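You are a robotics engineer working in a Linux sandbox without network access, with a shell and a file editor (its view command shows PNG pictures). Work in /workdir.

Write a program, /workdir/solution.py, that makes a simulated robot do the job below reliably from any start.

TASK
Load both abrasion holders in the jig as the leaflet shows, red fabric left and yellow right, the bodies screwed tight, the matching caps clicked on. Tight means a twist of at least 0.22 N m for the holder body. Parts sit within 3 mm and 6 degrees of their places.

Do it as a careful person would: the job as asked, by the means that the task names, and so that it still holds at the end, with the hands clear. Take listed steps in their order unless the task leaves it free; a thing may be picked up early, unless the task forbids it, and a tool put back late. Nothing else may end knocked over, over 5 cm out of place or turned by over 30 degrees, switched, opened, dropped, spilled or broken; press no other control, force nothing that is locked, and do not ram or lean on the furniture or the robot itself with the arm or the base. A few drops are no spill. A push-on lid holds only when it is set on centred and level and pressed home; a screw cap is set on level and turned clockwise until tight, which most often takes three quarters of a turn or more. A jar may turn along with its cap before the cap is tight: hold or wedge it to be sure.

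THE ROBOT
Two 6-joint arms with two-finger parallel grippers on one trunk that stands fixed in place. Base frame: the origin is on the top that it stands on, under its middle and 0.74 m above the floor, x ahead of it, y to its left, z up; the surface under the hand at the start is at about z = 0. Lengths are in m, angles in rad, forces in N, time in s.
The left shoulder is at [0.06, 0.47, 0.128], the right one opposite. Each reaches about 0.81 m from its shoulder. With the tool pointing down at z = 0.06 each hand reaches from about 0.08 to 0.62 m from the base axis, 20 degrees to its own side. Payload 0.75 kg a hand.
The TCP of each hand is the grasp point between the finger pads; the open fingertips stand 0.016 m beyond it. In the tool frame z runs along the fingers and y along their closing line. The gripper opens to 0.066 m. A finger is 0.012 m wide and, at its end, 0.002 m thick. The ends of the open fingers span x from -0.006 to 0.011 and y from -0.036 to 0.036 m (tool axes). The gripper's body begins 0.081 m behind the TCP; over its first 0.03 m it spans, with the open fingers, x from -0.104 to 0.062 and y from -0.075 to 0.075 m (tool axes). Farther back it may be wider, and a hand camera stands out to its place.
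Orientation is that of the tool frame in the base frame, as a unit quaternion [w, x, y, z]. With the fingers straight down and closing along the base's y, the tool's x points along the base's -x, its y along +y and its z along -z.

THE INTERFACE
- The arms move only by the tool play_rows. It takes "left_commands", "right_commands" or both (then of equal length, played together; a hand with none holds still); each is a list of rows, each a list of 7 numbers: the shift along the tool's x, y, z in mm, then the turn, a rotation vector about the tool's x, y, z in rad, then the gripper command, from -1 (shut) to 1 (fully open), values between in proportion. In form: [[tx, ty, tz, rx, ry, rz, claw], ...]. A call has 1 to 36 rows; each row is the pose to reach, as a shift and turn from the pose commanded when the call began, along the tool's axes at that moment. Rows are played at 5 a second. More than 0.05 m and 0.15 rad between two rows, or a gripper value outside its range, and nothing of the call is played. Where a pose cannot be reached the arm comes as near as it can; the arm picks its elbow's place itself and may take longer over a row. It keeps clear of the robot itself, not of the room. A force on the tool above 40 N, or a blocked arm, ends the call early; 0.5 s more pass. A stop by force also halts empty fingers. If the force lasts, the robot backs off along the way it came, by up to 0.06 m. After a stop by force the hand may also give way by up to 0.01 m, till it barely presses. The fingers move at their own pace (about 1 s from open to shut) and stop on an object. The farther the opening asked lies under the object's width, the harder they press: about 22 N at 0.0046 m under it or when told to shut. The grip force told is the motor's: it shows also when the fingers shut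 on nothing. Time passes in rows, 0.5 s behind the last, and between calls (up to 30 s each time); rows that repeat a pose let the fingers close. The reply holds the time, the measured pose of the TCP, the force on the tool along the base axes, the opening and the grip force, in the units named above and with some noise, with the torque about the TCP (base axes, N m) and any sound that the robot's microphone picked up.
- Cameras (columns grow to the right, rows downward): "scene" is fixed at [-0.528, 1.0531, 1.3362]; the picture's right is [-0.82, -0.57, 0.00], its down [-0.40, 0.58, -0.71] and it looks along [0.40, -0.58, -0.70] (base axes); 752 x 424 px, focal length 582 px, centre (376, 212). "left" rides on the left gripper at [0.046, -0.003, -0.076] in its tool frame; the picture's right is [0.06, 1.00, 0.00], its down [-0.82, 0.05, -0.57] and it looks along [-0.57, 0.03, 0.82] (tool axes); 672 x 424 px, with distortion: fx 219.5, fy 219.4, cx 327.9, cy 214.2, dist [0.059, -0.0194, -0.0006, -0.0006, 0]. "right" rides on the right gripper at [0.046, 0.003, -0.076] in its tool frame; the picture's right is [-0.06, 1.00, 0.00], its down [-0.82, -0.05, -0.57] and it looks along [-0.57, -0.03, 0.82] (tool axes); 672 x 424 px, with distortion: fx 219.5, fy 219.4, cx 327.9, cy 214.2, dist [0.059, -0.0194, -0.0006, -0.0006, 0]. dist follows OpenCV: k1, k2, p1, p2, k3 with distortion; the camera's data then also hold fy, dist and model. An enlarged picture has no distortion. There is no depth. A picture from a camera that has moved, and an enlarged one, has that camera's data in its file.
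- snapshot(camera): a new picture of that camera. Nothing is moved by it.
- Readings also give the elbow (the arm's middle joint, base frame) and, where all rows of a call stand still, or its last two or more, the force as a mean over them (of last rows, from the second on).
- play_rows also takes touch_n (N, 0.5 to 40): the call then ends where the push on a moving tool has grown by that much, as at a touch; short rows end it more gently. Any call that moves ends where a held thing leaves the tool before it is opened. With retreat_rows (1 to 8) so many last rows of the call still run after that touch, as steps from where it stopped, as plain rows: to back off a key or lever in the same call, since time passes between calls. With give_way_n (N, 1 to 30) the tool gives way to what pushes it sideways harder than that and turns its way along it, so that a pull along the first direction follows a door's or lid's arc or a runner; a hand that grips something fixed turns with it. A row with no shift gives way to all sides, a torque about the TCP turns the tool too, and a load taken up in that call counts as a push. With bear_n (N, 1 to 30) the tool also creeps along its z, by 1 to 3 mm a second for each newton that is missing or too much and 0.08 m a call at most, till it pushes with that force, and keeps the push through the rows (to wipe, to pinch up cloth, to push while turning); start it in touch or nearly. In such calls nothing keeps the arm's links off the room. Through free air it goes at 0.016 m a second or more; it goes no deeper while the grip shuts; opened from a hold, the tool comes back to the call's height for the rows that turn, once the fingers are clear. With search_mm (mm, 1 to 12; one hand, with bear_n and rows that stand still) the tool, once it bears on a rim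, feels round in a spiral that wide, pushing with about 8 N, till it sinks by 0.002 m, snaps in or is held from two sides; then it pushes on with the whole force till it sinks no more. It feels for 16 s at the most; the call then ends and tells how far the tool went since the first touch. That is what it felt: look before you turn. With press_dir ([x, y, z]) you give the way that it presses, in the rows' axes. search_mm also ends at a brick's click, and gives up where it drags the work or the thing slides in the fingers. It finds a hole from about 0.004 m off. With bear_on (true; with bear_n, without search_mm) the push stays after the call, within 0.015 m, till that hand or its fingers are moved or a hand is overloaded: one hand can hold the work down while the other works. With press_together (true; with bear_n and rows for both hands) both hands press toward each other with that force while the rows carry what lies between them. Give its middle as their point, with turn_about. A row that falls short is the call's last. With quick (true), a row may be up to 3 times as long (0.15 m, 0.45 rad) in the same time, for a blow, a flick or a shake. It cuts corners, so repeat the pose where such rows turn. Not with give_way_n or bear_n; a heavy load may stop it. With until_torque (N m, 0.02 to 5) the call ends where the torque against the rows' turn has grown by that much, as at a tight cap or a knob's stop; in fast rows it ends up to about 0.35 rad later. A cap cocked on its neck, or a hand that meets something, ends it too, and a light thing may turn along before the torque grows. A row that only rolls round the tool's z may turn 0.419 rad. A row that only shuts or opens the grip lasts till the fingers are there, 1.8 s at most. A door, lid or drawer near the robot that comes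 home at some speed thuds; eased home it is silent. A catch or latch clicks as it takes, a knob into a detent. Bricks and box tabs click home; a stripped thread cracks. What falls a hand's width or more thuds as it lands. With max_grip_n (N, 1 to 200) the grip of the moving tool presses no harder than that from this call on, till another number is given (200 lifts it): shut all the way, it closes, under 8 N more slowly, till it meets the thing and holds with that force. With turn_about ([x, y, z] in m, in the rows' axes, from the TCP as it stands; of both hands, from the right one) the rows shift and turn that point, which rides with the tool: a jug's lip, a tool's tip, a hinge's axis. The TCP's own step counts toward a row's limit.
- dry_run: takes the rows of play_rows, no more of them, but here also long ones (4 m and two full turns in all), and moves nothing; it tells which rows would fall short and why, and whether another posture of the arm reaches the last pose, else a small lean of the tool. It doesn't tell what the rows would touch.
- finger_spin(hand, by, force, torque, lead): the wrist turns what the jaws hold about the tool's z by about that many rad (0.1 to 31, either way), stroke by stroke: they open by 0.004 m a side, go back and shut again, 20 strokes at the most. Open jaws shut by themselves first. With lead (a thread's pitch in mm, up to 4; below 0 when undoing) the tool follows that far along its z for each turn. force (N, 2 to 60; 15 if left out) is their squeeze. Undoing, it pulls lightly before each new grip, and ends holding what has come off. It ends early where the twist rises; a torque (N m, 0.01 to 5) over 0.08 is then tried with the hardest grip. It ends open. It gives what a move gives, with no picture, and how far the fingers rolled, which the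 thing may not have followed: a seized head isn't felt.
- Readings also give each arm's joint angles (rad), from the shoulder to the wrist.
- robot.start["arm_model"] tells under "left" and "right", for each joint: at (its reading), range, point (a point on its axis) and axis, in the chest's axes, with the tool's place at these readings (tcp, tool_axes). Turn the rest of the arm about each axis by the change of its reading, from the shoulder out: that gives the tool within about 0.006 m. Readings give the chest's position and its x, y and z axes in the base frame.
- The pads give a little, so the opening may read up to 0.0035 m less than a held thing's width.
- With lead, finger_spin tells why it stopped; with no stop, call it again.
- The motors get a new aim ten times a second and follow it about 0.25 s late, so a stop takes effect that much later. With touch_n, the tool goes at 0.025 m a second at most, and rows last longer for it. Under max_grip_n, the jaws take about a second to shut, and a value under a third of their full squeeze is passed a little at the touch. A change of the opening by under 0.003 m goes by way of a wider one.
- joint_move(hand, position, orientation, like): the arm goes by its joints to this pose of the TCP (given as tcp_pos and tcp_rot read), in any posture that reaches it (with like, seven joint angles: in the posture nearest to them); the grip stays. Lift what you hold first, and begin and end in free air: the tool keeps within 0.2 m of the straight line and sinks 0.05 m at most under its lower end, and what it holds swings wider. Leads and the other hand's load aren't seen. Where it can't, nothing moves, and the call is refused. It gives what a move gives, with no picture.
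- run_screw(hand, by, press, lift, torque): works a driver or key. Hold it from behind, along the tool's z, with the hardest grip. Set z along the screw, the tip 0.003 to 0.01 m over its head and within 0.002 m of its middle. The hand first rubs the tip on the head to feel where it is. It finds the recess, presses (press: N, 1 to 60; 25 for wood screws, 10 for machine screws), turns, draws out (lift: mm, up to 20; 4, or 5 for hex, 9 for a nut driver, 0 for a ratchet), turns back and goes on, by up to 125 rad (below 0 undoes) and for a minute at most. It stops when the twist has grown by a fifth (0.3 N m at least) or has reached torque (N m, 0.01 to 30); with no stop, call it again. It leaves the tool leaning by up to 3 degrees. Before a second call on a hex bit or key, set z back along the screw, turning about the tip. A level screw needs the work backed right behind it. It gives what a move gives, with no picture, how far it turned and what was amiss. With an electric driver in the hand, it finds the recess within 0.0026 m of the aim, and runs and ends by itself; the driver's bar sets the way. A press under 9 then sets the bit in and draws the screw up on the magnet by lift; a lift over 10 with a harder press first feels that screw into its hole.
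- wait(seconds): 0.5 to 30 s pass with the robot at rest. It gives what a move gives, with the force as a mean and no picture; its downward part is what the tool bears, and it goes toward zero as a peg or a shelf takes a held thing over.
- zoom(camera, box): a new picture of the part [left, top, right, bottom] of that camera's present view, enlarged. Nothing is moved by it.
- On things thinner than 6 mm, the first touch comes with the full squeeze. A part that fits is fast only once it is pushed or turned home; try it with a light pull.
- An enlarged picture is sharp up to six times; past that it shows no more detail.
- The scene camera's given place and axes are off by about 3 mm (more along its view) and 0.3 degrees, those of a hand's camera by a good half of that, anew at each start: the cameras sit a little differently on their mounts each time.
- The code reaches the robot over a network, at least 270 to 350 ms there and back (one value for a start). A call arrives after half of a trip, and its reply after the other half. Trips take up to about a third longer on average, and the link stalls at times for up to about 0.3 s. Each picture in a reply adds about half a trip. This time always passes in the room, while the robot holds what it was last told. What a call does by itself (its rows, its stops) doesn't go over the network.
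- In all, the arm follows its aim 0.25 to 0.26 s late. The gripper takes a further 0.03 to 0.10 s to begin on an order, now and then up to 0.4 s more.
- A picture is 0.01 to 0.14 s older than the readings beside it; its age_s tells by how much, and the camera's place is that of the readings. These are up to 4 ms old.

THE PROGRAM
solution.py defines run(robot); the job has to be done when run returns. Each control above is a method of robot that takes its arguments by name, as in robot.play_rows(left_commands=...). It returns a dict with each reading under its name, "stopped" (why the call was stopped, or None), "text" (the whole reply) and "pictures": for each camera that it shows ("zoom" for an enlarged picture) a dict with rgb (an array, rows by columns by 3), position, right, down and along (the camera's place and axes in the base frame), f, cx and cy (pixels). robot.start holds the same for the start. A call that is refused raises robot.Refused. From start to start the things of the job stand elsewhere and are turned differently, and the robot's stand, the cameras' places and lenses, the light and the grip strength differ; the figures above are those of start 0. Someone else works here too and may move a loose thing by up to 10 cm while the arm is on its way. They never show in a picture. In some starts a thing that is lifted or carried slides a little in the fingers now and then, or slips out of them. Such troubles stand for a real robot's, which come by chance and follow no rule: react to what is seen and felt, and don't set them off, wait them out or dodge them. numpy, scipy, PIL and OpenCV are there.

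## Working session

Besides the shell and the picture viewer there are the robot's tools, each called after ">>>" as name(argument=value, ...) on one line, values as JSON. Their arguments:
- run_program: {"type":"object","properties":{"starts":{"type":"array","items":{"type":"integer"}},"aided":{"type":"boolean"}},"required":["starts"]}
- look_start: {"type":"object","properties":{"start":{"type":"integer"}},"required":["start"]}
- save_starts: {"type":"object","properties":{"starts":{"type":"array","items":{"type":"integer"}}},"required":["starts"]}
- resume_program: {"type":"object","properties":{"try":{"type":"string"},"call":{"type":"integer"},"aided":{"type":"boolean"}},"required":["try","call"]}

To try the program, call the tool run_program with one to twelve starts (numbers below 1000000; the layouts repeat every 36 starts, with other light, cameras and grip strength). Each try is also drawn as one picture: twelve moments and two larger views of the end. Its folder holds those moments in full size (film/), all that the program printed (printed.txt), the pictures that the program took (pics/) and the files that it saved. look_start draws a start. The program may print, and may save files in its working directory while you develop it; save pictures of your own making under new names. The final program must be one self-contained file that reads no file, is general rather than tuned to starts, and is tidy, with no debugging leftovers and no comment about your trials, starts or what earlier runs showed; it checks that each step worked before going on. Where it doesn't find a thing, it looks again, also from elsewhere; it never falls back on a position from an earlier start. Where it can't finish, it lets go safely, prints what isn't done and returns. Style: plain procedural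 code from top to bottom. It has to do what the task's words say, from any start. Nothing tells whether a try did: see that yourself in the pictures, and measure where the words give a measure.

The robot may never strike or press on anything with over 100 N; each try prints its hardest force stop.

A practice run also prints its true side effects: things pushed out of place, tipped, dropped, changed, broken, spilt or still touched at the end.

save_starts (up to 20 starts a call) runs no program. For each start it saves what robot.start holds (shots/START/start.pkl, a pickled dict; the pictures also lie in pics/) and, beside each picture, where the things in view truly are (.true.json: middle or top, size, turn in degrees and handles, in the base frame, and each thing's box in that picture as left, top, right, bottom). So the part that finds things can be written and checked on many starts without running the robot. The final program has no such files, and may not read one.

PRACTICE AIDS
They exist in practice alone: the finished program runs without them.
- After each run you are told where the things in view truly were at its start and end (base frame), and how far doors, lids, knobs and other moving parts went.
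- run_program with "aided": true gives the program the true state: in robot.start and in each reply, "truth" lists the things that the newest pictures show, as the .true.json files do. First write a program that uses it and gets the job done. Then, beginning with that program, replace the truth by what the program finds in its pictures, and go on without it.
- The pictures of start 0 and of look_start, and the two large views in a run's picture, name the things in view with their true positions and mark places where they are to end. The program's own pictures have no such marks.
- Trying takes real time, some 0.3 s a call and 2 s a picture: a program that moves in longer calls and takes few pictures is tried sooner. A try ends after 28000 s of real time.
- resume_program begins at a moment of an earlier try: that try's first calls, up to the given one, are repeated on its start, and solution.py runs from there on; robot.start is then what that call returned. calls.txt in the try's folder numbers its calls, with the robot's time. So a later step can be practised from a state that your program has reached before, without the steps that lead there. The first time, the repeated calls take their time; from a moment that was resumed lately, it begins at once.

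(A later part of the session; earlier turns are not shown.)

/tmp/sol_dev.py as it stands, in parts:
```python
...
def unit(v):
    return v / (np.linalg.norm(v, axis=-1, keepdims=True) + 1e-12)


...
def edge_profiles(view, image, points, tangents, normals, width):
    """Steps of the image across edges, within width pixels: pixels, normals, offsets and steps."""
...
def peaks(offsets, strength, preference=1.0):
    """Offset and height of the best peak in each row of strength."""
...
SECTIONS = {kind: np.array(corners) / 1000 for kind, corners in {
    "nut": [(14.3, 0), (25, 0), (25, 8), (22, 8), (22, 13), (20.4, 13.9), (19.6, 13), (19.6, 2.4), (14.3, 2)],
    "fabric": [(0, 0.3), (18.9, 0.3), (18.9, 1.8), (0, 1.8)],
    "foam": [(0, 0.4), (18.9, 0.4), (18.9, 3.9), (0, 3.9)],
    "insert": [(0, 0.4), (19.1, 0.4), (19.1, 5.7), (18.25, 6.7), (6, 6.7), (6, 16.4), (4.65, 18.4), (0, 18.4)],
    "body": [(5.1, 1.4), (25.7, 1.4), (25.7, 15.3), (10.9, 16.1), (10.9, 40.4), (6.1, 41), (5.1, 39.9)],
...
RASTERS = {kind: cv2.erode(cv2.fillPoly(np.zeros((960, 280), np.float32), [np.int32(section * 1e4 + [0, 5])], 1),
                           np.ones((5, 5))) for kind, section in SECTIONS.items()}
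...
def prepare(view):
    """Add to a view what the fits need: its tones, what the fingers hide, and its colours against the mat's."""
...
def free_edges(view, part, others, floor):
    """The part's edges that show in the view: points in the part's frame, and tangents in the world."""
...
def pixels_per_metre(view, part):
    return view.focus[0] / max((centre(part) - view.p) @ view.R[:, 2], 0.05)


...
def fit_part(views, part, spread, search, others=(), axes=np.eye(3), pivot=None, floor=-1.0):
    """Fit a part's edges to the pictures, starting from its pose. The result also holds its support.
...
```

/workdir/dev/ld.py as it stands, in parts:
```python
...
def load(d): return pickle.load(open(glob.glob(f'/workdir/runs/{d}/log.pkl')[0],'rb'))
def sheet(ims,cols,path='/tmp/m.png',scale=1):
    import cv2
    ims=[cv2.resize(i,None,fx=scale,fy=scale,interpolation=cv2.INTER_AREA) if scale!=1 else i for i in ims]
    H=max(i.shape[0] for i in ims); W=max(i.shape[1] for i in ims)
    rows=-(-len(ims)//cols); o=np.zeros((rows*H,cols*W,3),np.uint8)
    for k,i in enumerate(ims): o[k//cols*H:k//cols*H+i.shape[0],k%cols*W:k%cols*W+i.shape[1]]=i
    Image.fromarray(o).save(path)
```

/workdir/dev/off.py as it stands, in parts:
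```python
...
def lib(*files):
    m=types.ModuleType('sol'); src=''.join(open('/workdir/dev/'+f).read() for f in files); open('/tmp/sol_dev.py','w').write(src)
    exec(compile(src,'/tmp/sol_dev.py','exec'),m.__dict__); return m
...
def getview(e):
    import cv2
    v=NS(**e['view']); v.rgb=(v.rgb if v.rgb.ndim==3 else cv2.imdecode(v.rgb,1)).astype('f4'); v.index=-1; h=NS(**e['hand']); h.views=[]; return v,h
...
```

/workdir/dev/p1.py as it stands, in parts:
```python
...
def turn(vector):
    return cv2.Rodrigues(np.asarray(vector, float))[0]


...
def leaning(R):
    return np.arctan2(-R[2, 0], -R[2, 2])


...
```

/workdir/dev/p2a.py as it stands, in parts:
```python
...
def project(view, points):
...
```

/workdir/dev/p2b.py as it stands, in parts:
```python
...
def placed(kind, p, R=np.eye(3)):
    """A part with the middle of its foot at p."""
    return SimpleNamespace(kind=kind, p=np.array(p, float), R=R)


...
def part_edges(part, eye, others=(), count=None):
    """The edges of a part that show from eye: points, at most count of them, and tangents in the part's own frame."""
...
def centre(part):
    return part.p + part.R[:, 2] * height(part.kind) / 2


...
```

View /tmp/m.png

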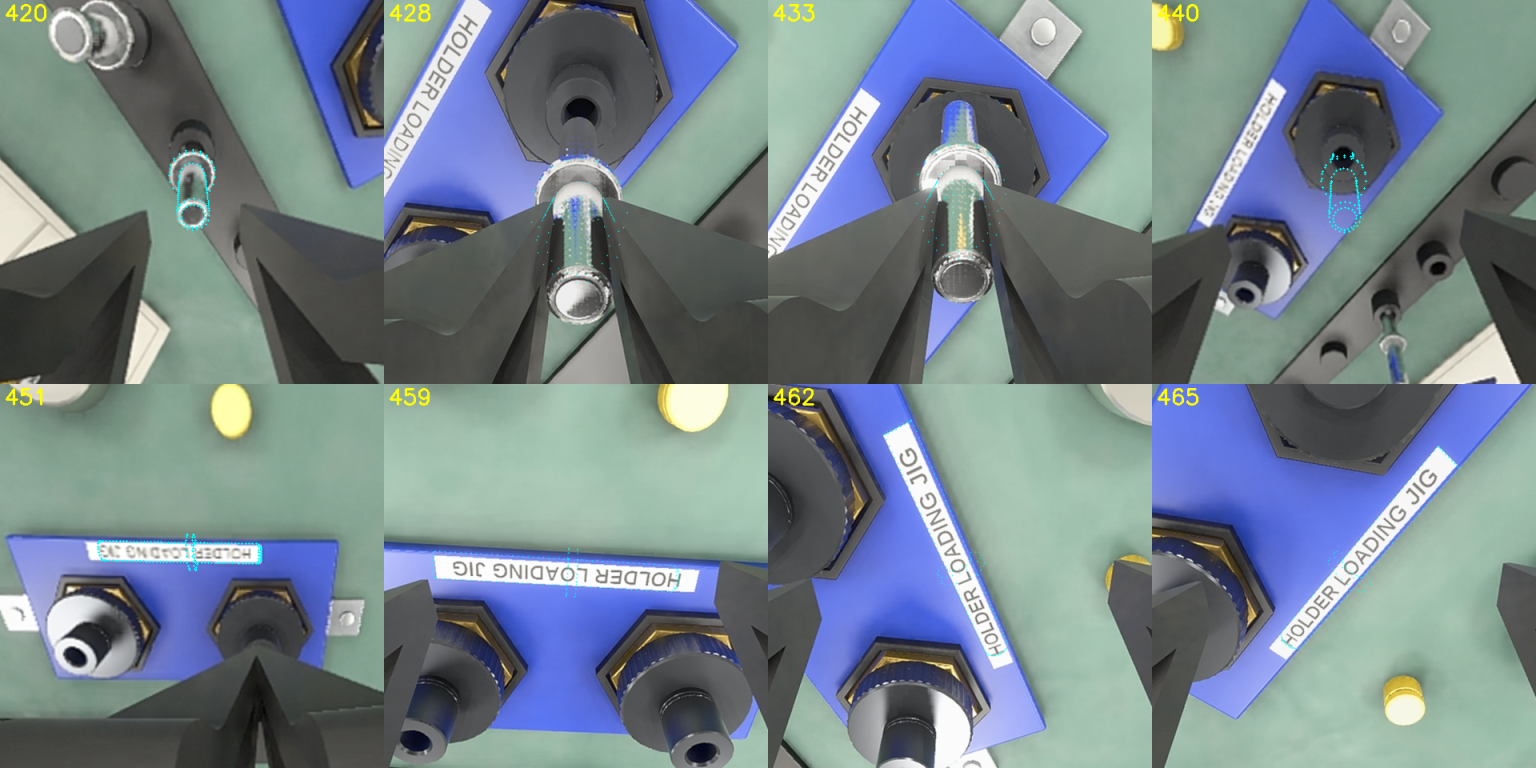

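```bash
cd /workdir/runs; for s in 0 1 14; do echo "--- $s"; awk '/checkpoint.*spindle/{f=1} f' 018_start$s/notes.txt | grep "held\|slid\|inspect\|spindle top\|lined\|pressed\|seen\|felt\|reply" | cut -c1-110 | tr -s ' ' ; done; cd ../dev; cat mkheld.py bundle.py t11.py
```

```text
--- 0
 seen 387 spindle 0.73 [ 0.2 -0.62 0. ] [0.01 0.01 1. ]
 held 395 spindle 0.43 [ 0.37 0.62 0.38 1.45 0.19 -2.89]
 slid? 0.73 [-0.4 0.37 -8.82] -0.31
 held 400 spindle 0.56 [ 1. -0.59 -0.13 2.15 0.46 -0.03]
 slid? 0.76 [ 0.04 -0.28 11.08] 0.32
 held 403 spindle 0.7 [-0.13 0.59 -0.04 -2.9 0.05 9.11]
 lined up 2 [ 0.16 -0. -1.39]
 pressed [1.79 0.09 1.7 ] [ 4. 9.1 16.1] 
 pressed [2.39 0.5 4.48] [ 2.9 8.3 16.6] 
 pressed [2.74 1.1 4.48] [ 2.7 7.2 18.6] 
 held 409 spindle 0.45 [-2.32 -0.05 0. -0.65 0.02 1.23]
 slid? 0.84 [-2.08 -0.23 -5.12] 0.16
 held 415 spindle 0.65 [ 0.19 -0.33 0.08 0.95 -0.24 -1.48]
 slid? 0.74 [-2.98 0.18 -3.75] 0.13
 held 421 spindle 0.56 [-1.69 -0.23 -0.09 -4.21 1.57 3.42]
 slid? 0.66 [ 5.74 0.05 -3.33] -0.16
 held 427 spindle 0.72 [-0.16 0.43 -0.05 -1.07 0.16 4.21]
 lined up 3 [-0.13 0.42 -0.56]
 pressed [ 0.06 -0.22 -2.57] [-0.4 2.7 2.6] 
 pressed [ 0.59 -0.4 -1.36] [0.2 2. 4.7] 
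 inspect 432 spindle 0.71 [ 0.21 0.05 -0. -0. 0. 0. ]
 spindle top 433 0.68 [-0.17 0.55 -0. -0. 0. -0. ]
 seen 435 spindle 0.75 [-0.19 -0.52 0. ] [0.01 0.01 1. ]
 held 443 spindle 0.64 [-1.26 0.76 0.51 -0.6 0.48 3.58]
 slid? 0.82 [-1.79 0.16 2.65] -0.03
 held 446 spindle 0.85 [ 0.19 -0.49 -0.04 0.9 -0.01 -0.43]
 lined up 1 [ 0.44 -0.31 0.87]
 pressed [ 0.7 0.81 -0.96] [-0.2 1.4 2.9] 
 pressed [ 0.94 0.83 -1.54] [-1. -0.5 3.1] 
 inspect 451 spindle 0.79 [ 0.71 0.39 0. -0. 0. -0. ]
 spindle top 452 0.68 [-0.31 -0.13 -0. -0. -0. -0. ]
 seen 455 weight 0.76 [-0.61 -0.75 -0.44] [ 0. -0. 1.]
 held 464 weight 0.82 [ 0.38 -0.59 -0.45 4.04 -0.58 0.15]
 held 468 weight 0.84 [ 0.4 -0.62 -0.43 3.55 -0.54 0.33]
 held 471 weight 0.84 [ 0.4 -0.62 -0.42 3.34 -0.54 0.34]
 lined up 2 [-0.16 -0.67 -0.37]
 pressed [ 0.93 -0.24 -2.49] [ 0.4 -2.4 0.7] 
 pressed [ 0.8 -0.32 -1.09] [ 1.1 -3. 7.4] 
 inspect 476 weight 0.86 [ 0.97 -0.41 -0. 0. 0. -0.03]
 spindle top 477 0.7 [ 0.44 0.01 -0. -0. 0. -0. ]
 seen 480 weight 0.72 [-0.35 0.07 -0.95] [0. 0. 1.]
 held 489 weight 0.83 [ 0.2 0.06 0.19 -2.26 0.17 -0.31]
 held 492 weight 0.83 [ 0.2 0.08 0.15 -1.03 0.13 -0.3 ]
 lined up 1 [ 0.33 -0.4 -1.56]
 pressed [ 0.17 -0.26 -3.16] [ 1.1 1.1 -0.6] 
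 pressed [ 0.93 0.8 -1.26] [ 2.6 5.9 12.8] 
 inspect 497 weight 0.86 [ 0.62 -0.31 -0. -0. 0. 0.01]
 spindle top 498 0.5 [-0.2 0.08 0. -0. -0. 0. ]
 seen 500 red cap 0.79 [ 0.28 -0.15 0.43] [0. 0. 1.]
 held 509 cap 0.78 [-0.65 0.48 0.22 -4.74 0.2 -0.21]
 held 513 cap 0.81 [-0.62 0.21 0.31 0.18 0.3 -7.71]
 lined up 1 [ 0.34 0.13 -1.04]
 pressed [ 0.19 0.05 -3.98] [0.5 3.4 4.4] 
 reply 516 1200.2 ['heard: snap']
 pressed [ 0.34 0.84 -1.58] [ 4.1 10. 15.4] heard: snap
 inspect 518 red cap 0.73 [-0.25 0.52 -0. 0. -0. 0. ]
 seen 522 yellow cap 0.79 [-1.33 0.39 -0.18] [-0. -0. 1.]
 held 530 cap 0.65 [ 0.72 -0.15 -0.39 0.93 -0.38 -1.87]
 slid? 0.78 [ 1.15 -0.47 -0.97] -0.03
 seen 537 yellow cap 0.78 [-0.78 -1.32 0.96] [0. 0. 1.]
 held 546 cap 0.63 [-0.59 0.34 0.01 -4.1 0. -8.58]
 slid? 0.7 [-2.04 0.01 2.73] 0.13
 held 550 cap 0.72 [ -0.6 0.24 0.02 -3.48 0.01 -12.69]
 lined up 1 [-0.07 -0.52 0.67]
 pressed [ 0.53 -0.69 -2.62] [-0.2 1.4 4.1] 
 reply 553 1290.5 ['heard: snap']
 pressed [ 0.66 -0.46 -0.63] [-0.4 2.2 9. ] heard: snap
 inspect 555 yellow cap 0.73 [ 0.36 -0.78 -0. -0. 0. 0. ]
--- 1
 seen 401 spindle 0.78 [0.31 0.14 0. ] [ 0. -0. 1.]
 held 409 spindle 0.41 [-0.6 -0.03 -0.06 -2.13 -0.02 -1.95]
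 slid? 0.71 [-1.91 -0.23 -2.84] -0.3
 held 414 spindle 0.59 [-0.15 -0.03 -0.09 -0.04 -0.16 -1.12]
 slid? 0.86 [0.03 0.23 6.18] 0.26
 held 417 spindle 0.52 [-0.22 0.24 0.76 0.45 0.35 0.41]
 slid? 0.71 [-6.79 0.17 11.4 ] -0.29
 held 420 spindle 0.65 [ 0.72 0.08 -0.94 18.29 4.67 1.33]
 slid? 0.73 [ 7.45 -0.42 -7.98] 0.31
 lined up 3 [-0.37 0.3 0.82]
 pressed [ 0.62 0.84 -1.78] [ 1.5 -2.4 4.5] 
 pressed [ 0.66 0.21 -0.93] [ 0.7 -3.7 3.9] 
 inspect 426 spindle 0.77 [ 0.39 -0.07 0. 0. 0. -0. ]
 spindle top 427 0.74 [-0.04 0.25 -0. -0. -0. -0. ]
 seen 429 spindle 0.72 [ 0.37 -0.6 0. ] [0. 0. 1.]
 held 437 spindle 0.66 [ -0.32 -0.59 -0.06 -1.27 -0.06 -11.02]
 slid? 0.81 [-0.52 -0.02 2.08] -0.03
 held 440 spindle 0.83 [ 0.14 -0.29 0.03 1.85 0.09 -1.97]
 held 446 spindle 0.81 [ 0.16 -0.29 0.02 2.47 0.09 -1.19]
 lined up 2 [-0.57 1.02 1.57]
 pressed [ 0.94 -0.12 -1.51] [ 1.4 -3.1 4.1] 
 pressed [ 1.41 0.26 -1.42] [ 2.8 -4.3 8.3] 
 inspect 451 spindle 0.78 [ 0.92 0.47 0. -0. 0. -0. ]
 spindle top 452 0.77 [ 0.1 -0.12 -0. -0. -0. -0. ]
 seen 454 weight 0.78 [ 0.82 0.45 -0.49] [ 0. -0. 1.]
 held 463 weight 0.82 [ 1.29 -0.16 -0.25 8.77 -0.27 0.6 ]
 held 468 weight 0.83 [ 1.29 -0.18 -0.25 8.26 -0.25 0.33]
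 lined up 1 [-0.38 -0.76 -1.44]
 pressed [ 0. 0.1 -2.81] [ 0.2 -0.1 0. ] 
 pressed [ 1.25 0.13 -0.68] [ 2.5 -2.8 9.4] 
 inspect 473 weight 0.81 [ 0.85 -0.41 -0. 0. 0. -0.01]
 spindle top 474 0.62 [ 0.52 -0.16 -0. -0. 0. -0. ]
 seen 477 weight 0.76 [ 0.48 -0.54 0.12] [0. 0. 1.]
 held 486 weight 0.86 [-0.13 -0.15 0.06 4.13 0.06 -1.32]
 held 489 weight 0.87 [-0.13 -0.17 0.05 4.95 0.05 -1.23]
 lined up 1 [ 0.1 -0.49 -0.87]
 pressed [ 0.09 0.38 -2.49] [1.8 3.3 0.7] 
 pressed [ 0.28 0.15 -1.18] [1.8 7.7 9.1] 
 inspect 494 weight 0.82 [ 0.17 -0.1 -0. -0. 0. 0.02]
 spindle top 495 0.6 [-0.04 0.1 -0. 0. -0. -0. ]
 seen 498 red cap 0.86 [-0.96 -1.06 0.26] [0. 0. 1.]
 held 506 cap 0.86 [ 1.62 0.21 -0.03 6.84 -0.02 -6.97]
 held 509 cap 0.85 [ 1.6 0.27 -0.03 4.67 -0.02 -6.29]
 held 513 cap 0.86 [ 1.63 0.23 -0.03 4.84 -0.03 -5.42]
 lined up 2 [-0.61 -0.51 -0.74]
 pressed [ 1.38 0.68 -2.16] [ 0.7 -2. 4.8] 
 reply 516 1161.5 ['heard: snap']
 pressed [ 0.84 0.2 -0.38] [ 2.1 -2.1 11.5] heard: snap
 inspect 518 red cap 0.79 [-0.53 0.17 -0. 0. -0. 0. ]
 seen 520 yellow cap 0.82 [ 0.09 -0.14 0.11] [-0. -0. 1.]
 held 528 cap 0.73 [ 0.67 0.02 -0.24 0.2 -0.29 -18.61]
 held 532 cap 0.66 [ 0.57 0.17 -0.21 -2.16 -0.24 0.25]
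 slid? 0.77 [-0.67 -0.18 2.07] 0.13
 held 536 cap 0.76 [-0.04 -0.01 -0.02 0.36 -0.07 -1.09]
 lined up 2 [ 0.4 1.03 -1.66]
 pressed [ 0.9 0.11 -4.17] [ 1.3 -3.8 3.2] 
 pressed [ 1.63 -0.65 -2.98] [ 1.9 -9. 9.9] 
 pressed on 4.0 -3.17 [ 2.9 -13.1 14.9] 
 pressed on 6.0 -2.87 [ 3.3 -11.9 15.8] 
 pressed on 8.0 -2.88 [ 3.6 -12. 15.9] 
 reply 543 1210.9 ['heard: snap']
 pressed on 11.0 -3.38 [ 4.3 -11.1 17.7] heard: snap
 inspect 545 yellow cap 0.83 [ 0.19 -0.25 -0. -0. 0. 0. ]
--- 14
 seen 391 spindle 0.74 [0.42 0.07 0. ] [0. 0. 1.]
 held 399 spindle 0.61 [ 0.52 -0.02 0.2 -3.14 0.07 -9.11]
 slid? 0.64 [ 0.94 0.13 -9.12] -0.29
 held 403 spindle 0.71 [ 0.51 -0.03 0.23 0.42 0.12 -9. ]
 lined up 1 [-0.02 0.23 -0.39]
 pressed [ 0.15 0.03 -1.61] [0.3 1.5 3.7] 
 pressed [ 0.46 -0.14 -0.41] [-0.4 -2.2 5.9] 
 inspect 408 spindle 0.77 [ 0.37 -0.24 0. -0. 0. -0. ]
 spindle top 409 0.73 [-0.03 0.22 -0. -0. 0. -0. ]
 seen 411 spindle 0.71 [ 0.56 -0.59 0. ] [0. 0.01 1. ]
 held 419 spindle 0.63 [ -0.61 -0.02 -0.16 -3.41 -0.12 -15.11]
 slid? 0.79 [-3.42 -0.18 6.8 ] -0.03
 held 423 spindle 0.78 [ 0.3 -0.64 -0.02 -0.16 -0. -2.08]
 lined up 1 [-0.48 0.1 0.37]
 pressed [ 0.45 0.44 -1.57] [-0.1 2. 2.7] 
 pressed [1.04 1.23 0.43] [0.8 3.1 7. ] 
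 inspect 428 spindle 0.78 [ 0.42 0.32 -0. -0. -0. -0. ]
 spindle top 429 0.74 [-0.18 -0.08 -0. -0. -0. -0. ]
 seen 432 weight 0.74 [ 0.1 -0.14 -0.86] [ 0. -0. 1.]
 held 442 weight 0.82 [ 0.91 -0.56 -0.59 -0.83 -0.25 -2.04]
 held 447 weight 0.82 [ 0.91 -0.58 -0.61 -0.78 -0.26 -1.9 ]
 held 450 weight 0.82 [ 0.91 -0.58 -0.61 -0.68 -0.26 -1.84]
 held 453 weight 0.8 [ 0.92 -0.59 -0.61 -0.79 -0.26 -1.97]
 lined up 3 [ 0.69 -0.66 0.67]
 pressed [ 0.2 -0.93 -1.24] [ 0.6 -1.4 1. ] 
 pressed [ 0.08 0.26 -1.33] [ 0.9 -6. 5.5] 
 inspect 458 weight 0.79 [ 0.58 -0.43 -0. 0. 0. 0. ]
 spindle top 459 0.62 [ 0.16 -0.05 -0. -0. 0. -0. ]
 seen 462 weight 0.77 [-0.66 -0.17 0.6 ] [0. 0. 1.]
 held 470 weight 0.85 [ 0.05 -0.52 -0.04 2.24 -0.03 -3.65]
 held 476 weight 0.85 [ 0.04 -0.53 -0.01 1.27 -0.01 -4.05]
 held 479 weight 0.84 [ 0.04 -0.52 -0.02 1.75 -0.01 -3.85]
 lined up 2 [0.1 0.76 0.04]
 pressed [ 0.11 -0.27 -1.07] [0.1 1.5 0.1] 
 pressed [ 0.87 0.66 -0.51] [-0.2 0.9 -0.2] 
 inspect 484 weight 0.79 [ 0.57 0.74 -0. -0. 0. 0.03]
 spindle top 485 0.54 [ 0.26 0.36 -0. -0. -0. -0. ]
 seen 488 red cap 0.79 [-0.44 1.24 0.36] [-0. -0. 1.]
 held 496 cap 0.81 [-0.15 0.61 0.04 4.69 0.03 -2.48]
 held 500 cap 0.78 [ -0.15 0.75 -0.06 -1.55 -0.07 -10.9 ]
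 held 504 cap 0.77 [ -0.28 0.89 -0.08 1.55 -0.09 -12.89]
 lined up 2 [ 0.22 -0.13 -0.47]
 pressed [ 0.06 -1.02 -5.52] [1.6 4.4 4.4] 
 reply 507 1171.4 ['heard: snap']
 pressed [ 0.79 0.43 -1.69] [ 1.9 5.1 10.9] heard: snap
 inspect 509 red cap 0.76 [ 0.44 0.12 -0. 0. 0. -0.01]
 seen 513 yellow cap 0.8 [ 0.99 -1.09 -0.12] [ 0. -0. 1.]
 held 521 cap 0.74 [ 0.58 0.66 -0.51 0.06 -0.68 -12.51]
 seen 528 yellow cap 0.75 [ 0.15 -0.76 -0.31] [0. 0. 1.]
 held 536 cap 0.72 [-0.17 -0.24 -0.16 -3.31 -0.17 -7.66]
 held 541 cap 0.69 [-0.15 -0.34 -0.15 -0.65 -0.15 -6.31]
 lined up 1 [ 0.2 -0.03 -0.85]
 pressed [ 0.19 -0.72 -3.46] [0.8 1.6 3.5] 
 reply 544 1261.4 ['heard: snap']
 pressed [ 0.94 0.07 -1.15] [ 0.4 3.3 11.8] heard: snap
 inspect 546 yellow cap 0.77 [-0.26 -0.01 -0. -0. 0. -0. ]
"""collect held pictures with truth -> /tmp/held.pkl"""
from off import *
import pickle
S=lib('p1.py','p2a.py','p2b.py')
W={'nut':'nut','fabric':'fabric','foam':'foam','insert':'insert','body':'body','spindle':'spindle','weight':'weight','cap':'cap'}
out=[]
for run in sys.argv[1:]:
    L=load(run)['log']
    ck=sorted(glob.glob(f'/workdir/runs/{run}/ck*.pkl'))
    job=pickle.load(open(ck[0],'rb'))
    s=int(run.split('start')[1])
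    sp=[t['centre'] for t in truth(s%36) if 'spindle' in t['name']]
    tj=np.r_[np.mean(sp,0)[:2]-[0.1,0],0]
    off=job.jig-tj
    for i,e in enumerate(L):
        if e['kind']=='pic' and e.get('fits') and e['view'].get('load') and e['view']['focus'][0]>240 and e['truth']:
            fs=e['fits']; f=fs[0]['fit']
            if len(fs)>1 and fs[1]['fit'].support>fs[0]['fit'].support+.08: f=fs[1]['fit']
            T=[t for t in e['truth'] if f.kind in t['name']]
            if not T: continue
            t=min(T,key=lambda t:np.hypot(*(np.array(t['centre'][:2])+off[:2]-f.p[:2])))
            c=np.array(t['centre'])+off
            out.append(dict(run=run,i=i,e={k:e[k] for k in('view','hand')},start=fs[0]['start'],fit=f,pose=fs[0]['pose'],tool=fs[0]['tool'],centre=c,t=t))
pickle.dump(out,open('/workdir/dev/held.pkl','wb'))
for o in out:
    f=o['fit']; R=o['tool'][1]; p=o['tool'][0]
    d=(f.p+f.R[:,2]*S.height(f.kind)/2-o['centre'])@R*1000
    o['d']=d
    tp=(o['centre']-p)@R*1000
    yaw=np.degrees(S.wrap(np.arctan2(f.R[1,0],f.R[0,0])-np.radians(o['t']['yaw']-30),np.pi/3)) if f.kind=='nut' else 0
    if np.abs(d).max()>1.8 or abs(yaw)>3: print(o['run'],o['i'],f.kind,'err',np.round(d,1),'true in tool',np.round(tp,1),'yaw',round(yaw),'tilt',o['t']['tilt'],'sup',round(f.support,2))
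for k in W:
    D=np.array([o['d'] for o in out if o['fit'].kind==k])
    if len(D): print(k,len(D),np.round(np.median(D,0),2),np.round(1.48*np.median(np.abs(D-np.median(D,0)),0),2))
"""bundle.py kind: refine the circles of a section against held pictures with true poses"""
from off import *
import pickle,cv2
S=lib('p1.py','p2a.py','p2b.py')
kind=sys.argv[1]
H=[o for o in pickle.load(open('held.pkl','rb')) if o['fit'].kind==kind and o['t']['tilt']<=1 and not(kind=='nut' and o['run']=='015_start17')]
V=[]
for o in H[:40]:
    v,h=getview(o['e']); v.p,v.R=o['pose']; v.tool=o['tool']; p,R=o['tool']; S.prepare(v)
    same=[q for q in H if q['run']==o['run'] and abs(q['i']-o['i'])<25 and q['e']['hand']['name']==o['e']['hand']['name']]
    c=np.mean([(q['centre']-q['tool'][0])@q['tool'][1] for q in same],0); c[1]=0
    Rp=R@np.diag([-1.,1,-1])
    if kind=='nut': Rp=Rp@S.turn(S.UP*(np.radians(o['t']['yaw']-30)-S.heading(R)))
    V.append([v,S.placed(kind,p+R@(c+[0,0,{'nut':.014,'insert':.018,'body':.041,'fabric':.002,'foam':.004,'weight':.024,'cap':.016,'spindle':.092}[kind]/2]),Rp)])
sec=S.SECTIONS[kind]
for it in range(3):
    rows={i:[] for i in range(len(sec))}; sup=[]; xs=[]
    for v,part in V:
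        R=v.tool[1]
        f=S.fit_part(v,part,np.array([.0005,.00002,.0003,.004,.03*(kind=='nut'),.006]),.0007,axes=R[:,[0,2,1]]); sup.append(f.support); xs.append(f.x)
        P,T=S.free_edges(v,f,(),-1); r=np.hypot(P[:,0],P[:,1]); sc=S.pixels_per_metre(v,f)
        W=f.p+P@f.R.T; w=round(.0005*sc*2)/2
        pix,ac,offs,steps=S.edge_profiles(v,v.tones,W,T,T,w)
        off,pk=S.peaks(offs,np.linalg.norm(steps,axis=2),np.exp(-(offs[1:-1]/w/1.5)**2))
        dr=((S.project(v,W+1e-4*S.unit(P*[1,1,0])@f.R.T)-pix)*ac).sum(1)*10; dz=((S.project(v,W+1e-4*f.R[:,2])-pix)*ac).sum(1)*10
        for i,(rr,zz) in enumerate(sec):
            m=(np.abs(r-rr)<1e-6)&(np.abs(P[:,2]-zz)<1e-6)
            rows[i]+=list(np.c_[dr,dz,off,pk][m])
    print('support',np.round(np.mean(sup),3),'mean x',np.round(np.mean(xs,0)*1000,2))
    for i,A in rows.items():
        if len(A)<30: continue
        A=np.array(A); g=A[:,3]>.07; x=np.zeros(2)
        for _ in range(5):
            wt=g/(1+((A[:,2]-A[:,:2]@x)/.8)**2); x=np.linalg.solve(A[:,:2].T@(A[:,:2]*wt[:,None])+np.eye(2)*len(A)*.05,A[:,:2].T@(wt*A[:,2]))
        sec[i]+=x/1000
        if it==2: print(i,np.round(sec[i]*1000,2),'n',len(A)//len(V),'inl',np.round((g&(np.abs(A[:,2]-A[:,:2]@x)<1)).mean(),2),'strength',np.round(np.median(A[:,3]),2))
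    for i in range(len(sec)-1):
        if abs(sec[i,0]-sec[i+1,0])<.0004 and sec[i+1,1]>sec[i,1]+.004: sec[i:i+2,0]=sec[i+1,0]
from off import *
import pickle,cv2
S=lib('p1.py','p2a.py','p2b.py')
H=[o for o in pickle.load(open('held.pkl','rb')) if o['fit'].kind==sys.argv[1]]
ims=[]
for k in map(int,sys.argv[2:]):
    o=H[k]; v,h=getview(o['e']); v.p,v.R=o['pose']; p,R=o['tool']
    same=[q for q in H if q['run']==o['run'] and abs(q['i']-o['i'])<40]
    c=np.mean([(q['centre']-q['tool'][0])@q['tool'][1] for q in same],0); c[1]=0
    kind=o['fit'].kind
    part=S.placed(kind,p+R@(c+[0,0,S.height(kind)/2]),R@np.diag([-1.,1,-1]))
    print(o['run'],o['i'],len(same),c*1000,o['t']['foot_top_z'],o['t']['centre'])
    im=overlay(S,v,[part],k=3,size=None,gamma=.9)
    x,y=(S.project(v,part.p+part.R[:,2]*S.height(kind)/2)*3).astype(int)
    ims.append(im[max(0,y-480):y+260,max(0,x-480):x+480])
sheet(ims,2,scale=.85)
```

```bash
cd /workdir/dev; cp held.pkl held_a.pkl; python mkheld.py 018_start0 018_start1 018_start12 018_start14 | tail -8; python - <<'EOF'
from off import *
import pickle
S=lib('p1.py','p2a.py','p2b.py')
H=[o for o in pickle.load(open('held.pkl','rb')) if o['fit'].kind=='spindle']
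for k,o in enumerate(H):
    p,R=o['tool']; st=o['start']
    print(k,o['run'][4:],o['i'],'true',((o['centre']-p)@R*1000).round(1),'prior',((S.centre(st)-p)@R*1000).round(1),(R.T@st.R[:,2]).round(3),'tilt',o['t']['tilt'],'lean',round(np.degrees(S.leaning(R)),1),'w',round(o['e']['view']['width']*1000,1))
EOF
python t11.py spindle 0 7 9 13
```

```text
nut 19 [-0.19  0.04  0.36] [0.48 0.28 0.28]
fabric 21 [-0.03 -0.07  0.29] [0.44 0.22 0.62]
foam 21 [ 0.01 -0.03  0.62] [0.26 0.37 0.38]
insert 16 [-0.35  0.08  0.25] [0.39 0.49 0.44]
body 20 [0.13 0.05 0.25] [0.41 0.4  0.4 ]
spindle 22 [-1.78  0.07  3.46] [2.   0.49 4.08]
weight 16 [-0.63  0.17  1.08] [0.22 0.21 0.4 ]
cap 20 [-0.35  0.26  1.  ] [0.36 0.57 0.33]
0 start0 395 true [ 1.4  0.1 35.6] prior [ 2.2 -0.  35.6] [-0.012 -0.    -1.   ] tilt 2 lean 0.2 w 9.1
1 start0 400 true [ 2.8  0.5 35.2] prior [ 1.8  0.4 26.8] [ 0.29  -0.002 -0.957] tilt 18 lean -16.7 w 9.1
2 start0 403 true [ 4.9 -0.3 35.5] prior [ 1.9  0.1 37.9] [-0.024 -0.003 -1.   ] tilt 4 lean 1.5 w 9.1
3 start0 409 true [ 4.2 -0.3 23.6] prior [ 1.9  0.1 37.9] [-0.024 -0.003 -1.   ] tilt 5 lean 2.2 w 9.1
4 start0 415 true [ 3.9 -0.2 23.1] prior [-0.2 -0.1 32.7] [-0.181 -0.001 -0.984] tilt 3 lean 10.3 w 9.1
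5 start0 421 true [ 3.6  0.2 23.4] prior [-3.2  0.  29. ] [-0.307  0.003 -0.952] tilt 11 lean 18.0 w 9.1
6 start0 427 true [ 3.7  0.5 22.8] prior [ 2.5  0.1 25.7] [-0.149  0.001 -0.989] tilt 1 lean 8.6 w 9.1
7 start0 443 true [ 2.9  0.3 37.6] prior [ 3.6 -0.  37.9] [-0.014 -0.    -1.   ] tilt 2 lean 0.2 w 8.8
8 start0 446 true [ 3.1 -0.  37.5] prior [ 1.8  0.2 40.6] [ 0.018 -0.01  -1.   ] tilt 2 lean 0.0 w 8.8
9 start1 409 true [ 2.6 -0.5 35.5] prior [ 2.6 -0.  35.9] [-0.009 -0.    -1.   ] tilt 3 lean 0.4 w 8.9
10 start1 414 true [ 2.1 -0.3 35.6] prior [ 0.7 -0.2 33. ] [ 0.289  0.007 -0.957] tilt 14 lean -16.8 w 8.9
11 start1 417 true [ 3.6 -0.7 35.8] prior [ 0.7  0.  39.2] [ 0.036  0.002 -0.999] tilt 1 lean -1.7 w 8.9
12 start1 420 true [ 2.8 -0.  36.2] prior [-6.1  0.2 50.6] [ 0.324  0.012 -0.946] tilt 18 lean -18.7 w 8.9
13 start1 437 true [ 4.1 -0.1 37. ] prior [ 3.4  0.  37.3] [ 0.002  0.    -1.   ] tilt 2 lean -0.0 w 9.0
14 start1 440 true [ 3.5  0.4 38.2] prior [ 2.9 -0.  39.4] [ 0.028 -0.001 -1.   ] tilt 0 lean -1.6 w 9.0
15 start1 446 true [ 3.  -0.1 37.2] prior [ 2.9 -0.  39.4] [ 0.028 -0.001 -1.   ] tilt 0 lean -1.7 w 9.0
16 start12 428 true [ 2.4 -0.  36.3] prior [ 2.5  0.  36.1] [-0.002  0.    -1.   ] tilt 2 lean 0.2 w 9.1
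17 start12 433 true [ 3.5  0.7 36.8] prior [ 3.3  0.4 26.2] [ 0.292  0.006 -0.956] tilt 17 lean -16.8 w 9.0
18 start14 399 true [ 2.3 -0.8 33.5] prior [ 1.7 -0.  34.2] [ 0.007 -0.    -1.   ] tilt 1 lean -0.1 w 9.1
19 start14 403 true [ 2.4 -0.1 34.3] prior [ 1.7 -0.  34.2] [ 0.007 -0.    -1.   ] tilt 1 lean 0.0 w 9.1
20 start14 419 true [ 3.5 -0.5 38.1] prior [ 3.6  0.  38.3] [-0.011  0.    -1.   ] tilt 2 lean -0.1 w 8.9
21 start14 423 true [ 2.7  0.3 38.3] prior [ 0.2 -0.2 45.1] [ 0.017 -0.001 -1.   ] tilt 2 lean -0.1 w 8.9
018_start0 395 7 [ 3.51306408  0.         28.44005008] [0.073, 0.166] [0.262, 0.01, 0.119]
018_start0 443 6 [ 3.56595426  0.         27.98101342] [0.073, 0.165] [0.262, -0.089, 0.119]
018_start1 409 7 [ 3.09937034  0.         36.50117795] [0.073, 0.167] [0.261, 0.107, 0.12]
018_start1 437 7 [ 3.09937034  0.         36.50117795] [0.072, 0.165] [0.261, 0.009, 0.119]
```

View /tmp/m.png

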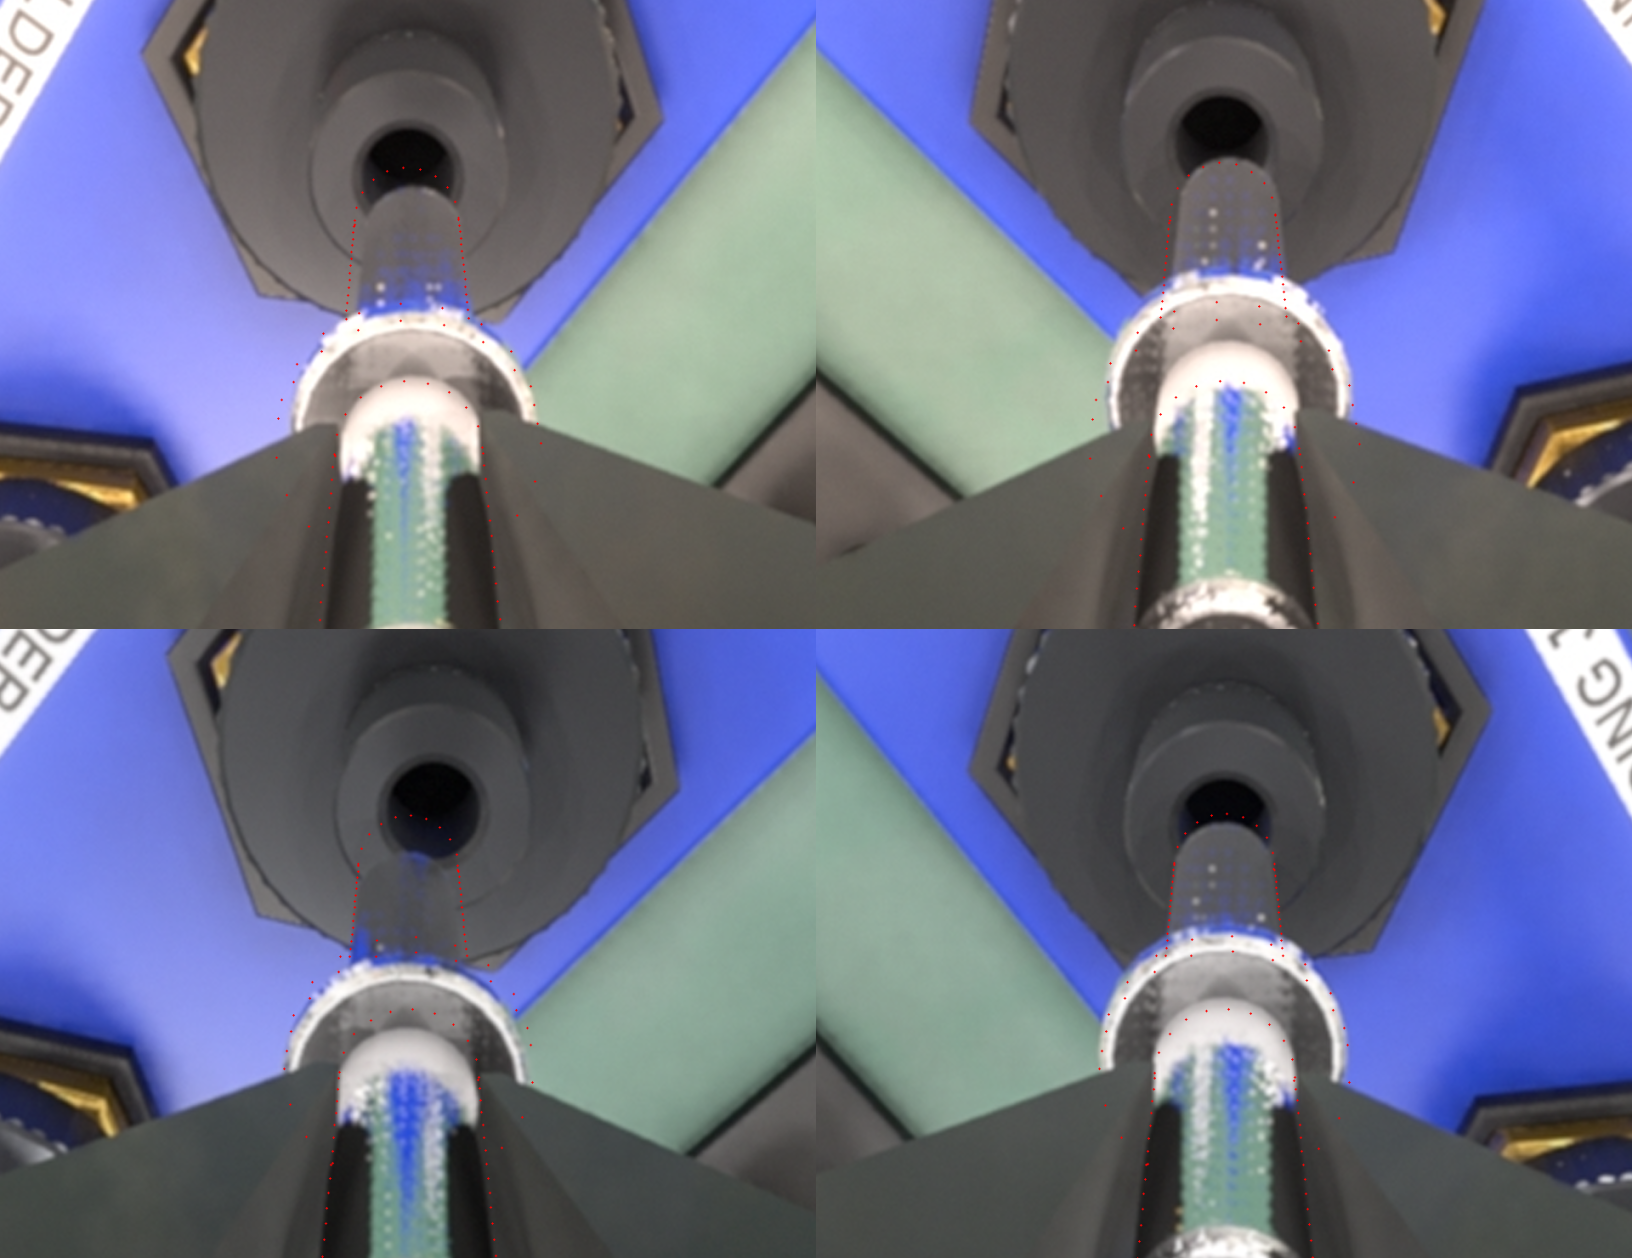

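```bash
cd /workdir/dev; cat > t13.py <<'EOF'
"""t13.py kind idx...: whole zoom with the model at the true pose (tilt toward heading)"""
from off import *
import pickle,cv2
S=lib('p1.py','p2a.py','p2b.py')
TH={'nut':.014,'insert':.018,'body':.041,'fabric':.002,'foam':.004,'weight':.024,'cap':.016,'spindle':.092}
def true_part(o,H,sign=1):
    kind=o['fit'].kind; p,R=o['tool']
    same=[q for q in H if q['run']==o['run'] and abs(q['i']-o['i'])<14 and q['e']['hand']['name']==o['e']['hand']['name']]
    cs=np.array([(q['centre']-q['tool'][0])@q['tool'][1] for q in same]); c0=(o['centre']-p)@R
    c=cs[np.abs(cs-c0).max(1)<.002].mean(0); c[1]=0
    Rp=S.turn(R[:,1]*-sign*np.radians(o['t']['tilt']))
    return S.placed(kind,p+R@c-Rp[:,2]*TH[kind]/2,Rp)
if __name__=='__main__':
    ims=[]
    for a in sys.argv[1:]:
        kind,k=a.split(':'); H=[o for o in pickle.load(open('held.pkl','rb')) if o['fit'].kind==kind]
        o=H[int(k)]; v,h=getview(o['e']); v.p,v.R=o['pose']; part=true_part(o,H)
        P,_=S.part_edges(part,v.p); U=S.project(v,part.p+P@part.R.T); lo,hi=U.min(0),U.max(0); c=(lo+hi)/2; half=(hi-lo).max()*.56
        k=330/half; M=np.array([[k,0,330-k*(c[0]-.5)-.5],[0,k,330-k*(c[1]-.5)-.5]])
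        im=cv2.warpAffine(v.rgb.astype('u1'),M,(660,660),flags=cv2.INTER_CUBIC)
        for q in (U-c)*k+330: cv2.circle(im,(int(q[0]),int(q[1])),1,(0,0,255) if kind=='cap' else (255,0,0),-1)
        ims.append(im); print(a,o['run'],o['i'],o['t']['tilt'])
    sheet(ims,3,scale=.8)
EOF
python t13.py spindle:7 spindle:9 spindle:19 weight:0 cap:0 cap:3
```

```text
spindle:7 018_start0 443 2
spindle:9 018_start1 409 3
spindle:19 018_start14 403 1
weight:0 018_start0 464 0
cap:0 018_start0 381 0
cap:3 018_start0 530 0
```

View /tmp/m.png

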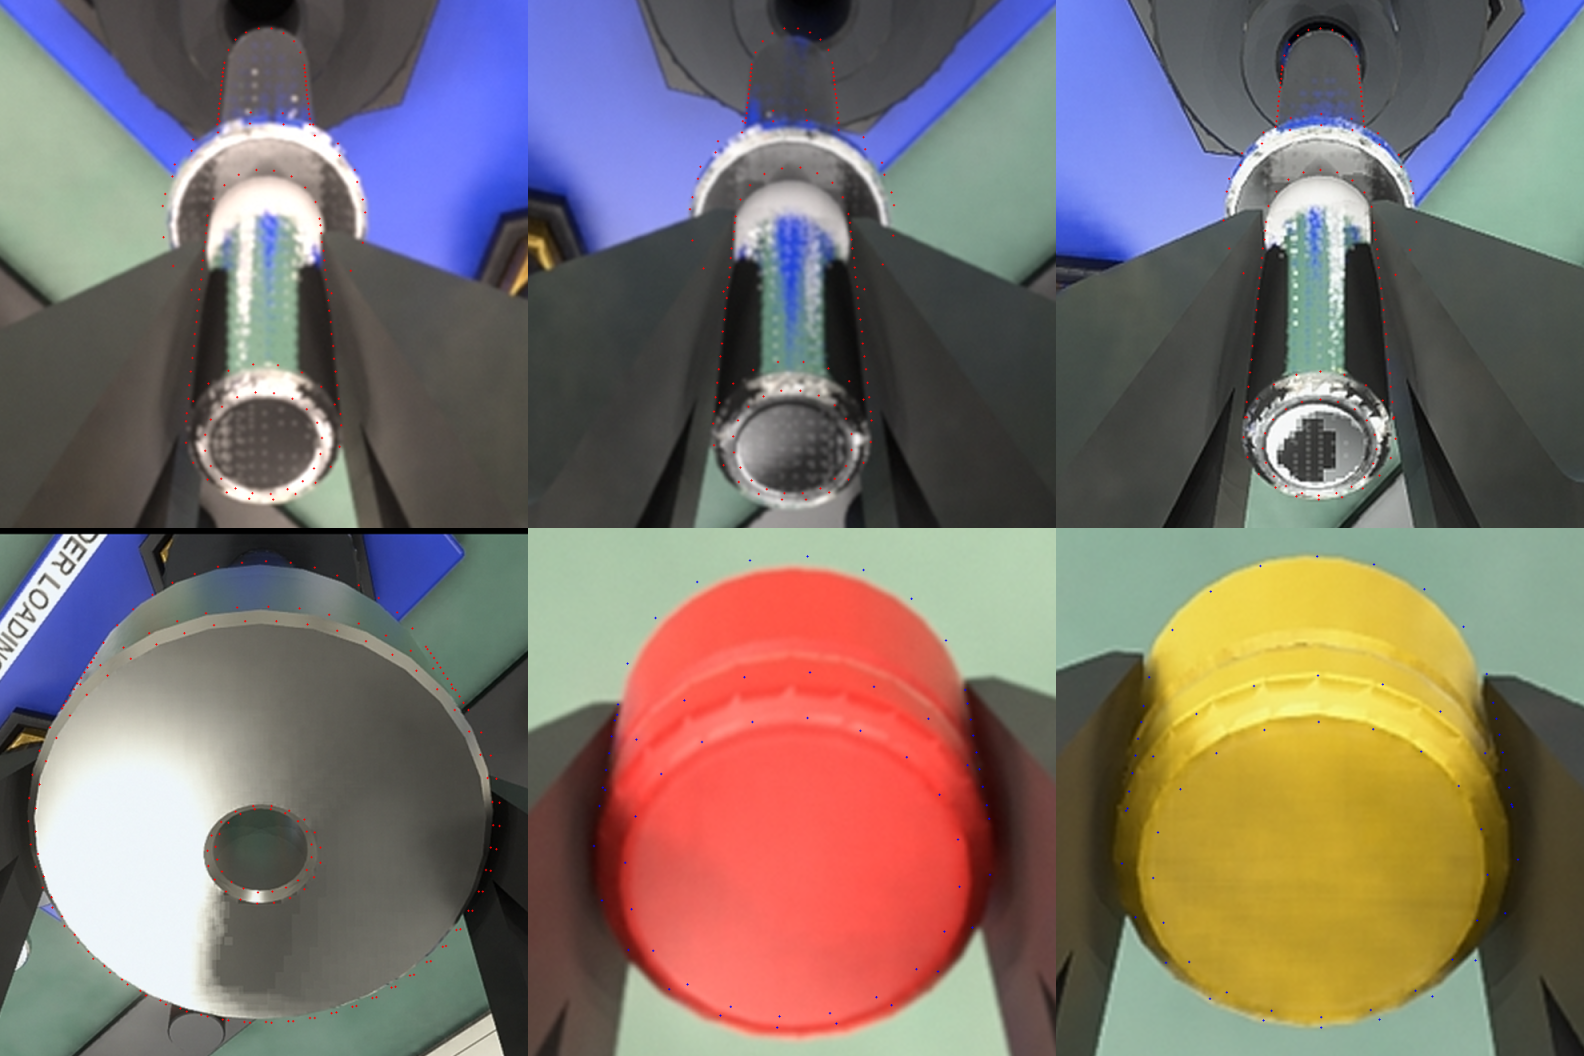

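```bash
cd /workdir/dev; cat > bundle.py <<'EOF'
"""bundle.py kind: refine the circles of a section against held pictures with true poses"""
from t13 import *
kind=sys.argv[1]
H=[o for o in pickle.load(open('held.pkl','rb')) if o['fit'].kind==kind]
V=[]
for o in H[:40]:
    if o['t']['tilt']>3 or abs(S.leaning(o['tool'][1]))>.05: continue
    v,h=getview(o['e']); v.p,v.R=o['pose']; v.tool=o['tool']; S.prepare(v)
    V.append([v,true_part(o,H)])
sec=S.SECTIONS[kind]
if len(sys.argv)>2: sec=S.SECTIONS[kind]=np.array(eval(sys.argv[2]))/1000
for it in range(4):
    S.RASTERS[kind]=cv2.erode(cv2.fillPoly(np.zeros((960,280),np.float32),[np.int32(sec*1e4+[0,5])],1),np.ones((5,5)))
    rows={i:[] for i in range(len(sec))}; sup=[]; xs=[]
    for v,part in V:
        R=v.tool[1]
        f=S.fit_part([v],part,np.array([.0007,.00005,.0005,.004,0,.015 if kind=='spindle' else .006]),.001,axes=R[:,[0,2,1]]); sup.append(f.support); xs.append(f.x)
        P,T=S.free_edges(v,f,(),-1); r=np.hypot(P[:,0],P[:,1]); sc=S.pixels_per_metre(v,f)
        W=f.p+P@f.R.T; w=round(.0005*sc*2)/2
        pix,ac,offs,steps=S.edge_profiles(v,v.tones,W,T,T,w)
        off,pk=S.peaks(offs,np.linalg.norm(steps,axis=2),np.exp(-(offs[1:-1]/w/1.5)**2))
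        dr=((S.project(v,W+1e-4*S.unit(P*[1,1,0])@f.R.T)-pix)*ac).sum(1)*10; dz=((S.project(v,W+1e-4*f.R[:,2])-pix)*ac).sum(1)*10
        for i,(rr,zz) in enumerate(sec):
            m=(np.abs(r-rr)<1e-6)&(np.abs(P[:,2]-zz)<1e-6)
            rows[i]+=list(np.c_[dr,dz,off,pk][m])
    if it in(0,3): print(len(V),'support',np.round(np.mean(sup),3),'min',np.round(min(sup),2),'mean x',np.round(np.mean(xs,0)*1000,2))
    for i,A in rows.items():
        if len(A)<20: continue
        A=np.array(A); g=A[:,3]>.07; x=np.zeros(2)
        for _ in range(5):
            wt=g/(1+((A[:,2]-A[:,:2]@x)/.8)**2); x=np.linalg.solve(A[:,:2].T@(A[:,:2]*wt[:,None])+np.eye(2)*len(A)*.05,A[:,:2].T@(wt*A[:,2]))
        sec[i]+=x/1000
        if it==3: print(i,np.round(sec[i]*1000,2),'n',len(A)//len(V),'inl',np.round((g&(np.abs(A[:,2]-A[:,:2]@x)<1)).mean(),2),'strength',np.round(np.median(A[:,3]),2))
    for i in range(len(sec)-1):
        if abs(sec[i,0]-sec[i+1,0])<.0005 and sec[i+1,1]>sec[i,1]+.005: sec[i:i+2,0]=sec[i:i+2,0].mean()
EOF
python bundle.py spindle; python bundle.py weight;  python bundle.py cap "[(0, 0), (9, 0), (9, 14.6), (8, 16), (0, 16)]"
```

```text
13 support 0.721 min 0.54 mean x [-0.34  0.    0.15 -1.05 -0.    0.12]
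13 support 0.769 min 0.56 mean x [-0.3  -0.    0.05 -1.9  -0.    0.01]
1 [5.04 0.05] n 10 inl 0.87 strength 0.71
3 [ 8.76 49.43] n 8 inl 0.8 strength 0.59
4 [ 9.01 52.91] n 7 inl 0.79 strength 0.65
5 [ 4.9  54.49] n 4 inl 1.0 strength 0.49
6 [ 4.89 90.36] n 8 inl 0.66 strength 0.45
7 [ 3.79 92.24] n 12 inl 0.72 strength 0.78
16 support 0.723 min 0.55 mean x [-0.41  0.18 -0.23  1.64 -0.    4.45]
16 support 0.834 min 0.81 mean x [-0.32  0.03 -0.23  1.76  0.    5.  ]
1 [25.85  0.9 ] n 18 inl 0.93 strength 0.79
2 [25.85 22.5 ] n 38 inl 0.83 strength 0.41
3 [24.86 23.63] n 36 inl 0.93 strength 0.43
4 [ 6.35 23.53] n 20 inl 0.87 strength 0.29
5 [ 5.34 22.5 ] n 20 inl 1.0 strength 0.5
17 support 0.831 min 0.73 mean x [-0.11  0.01 -0.08  0.01 -0.    0.75]
17 support 0.91 min 0.87 mean x [-0.07  0.   -0.12  0.19  0.    1.77]
1 [8.88 0.08] n 5 inl 0.85 strength 0.51
2 [ 8.84 14.18] n 9 inl 0.83 strength 0.4
3 [ 7.85 15.91] n 11 inl 0.78 strength 0.49
```

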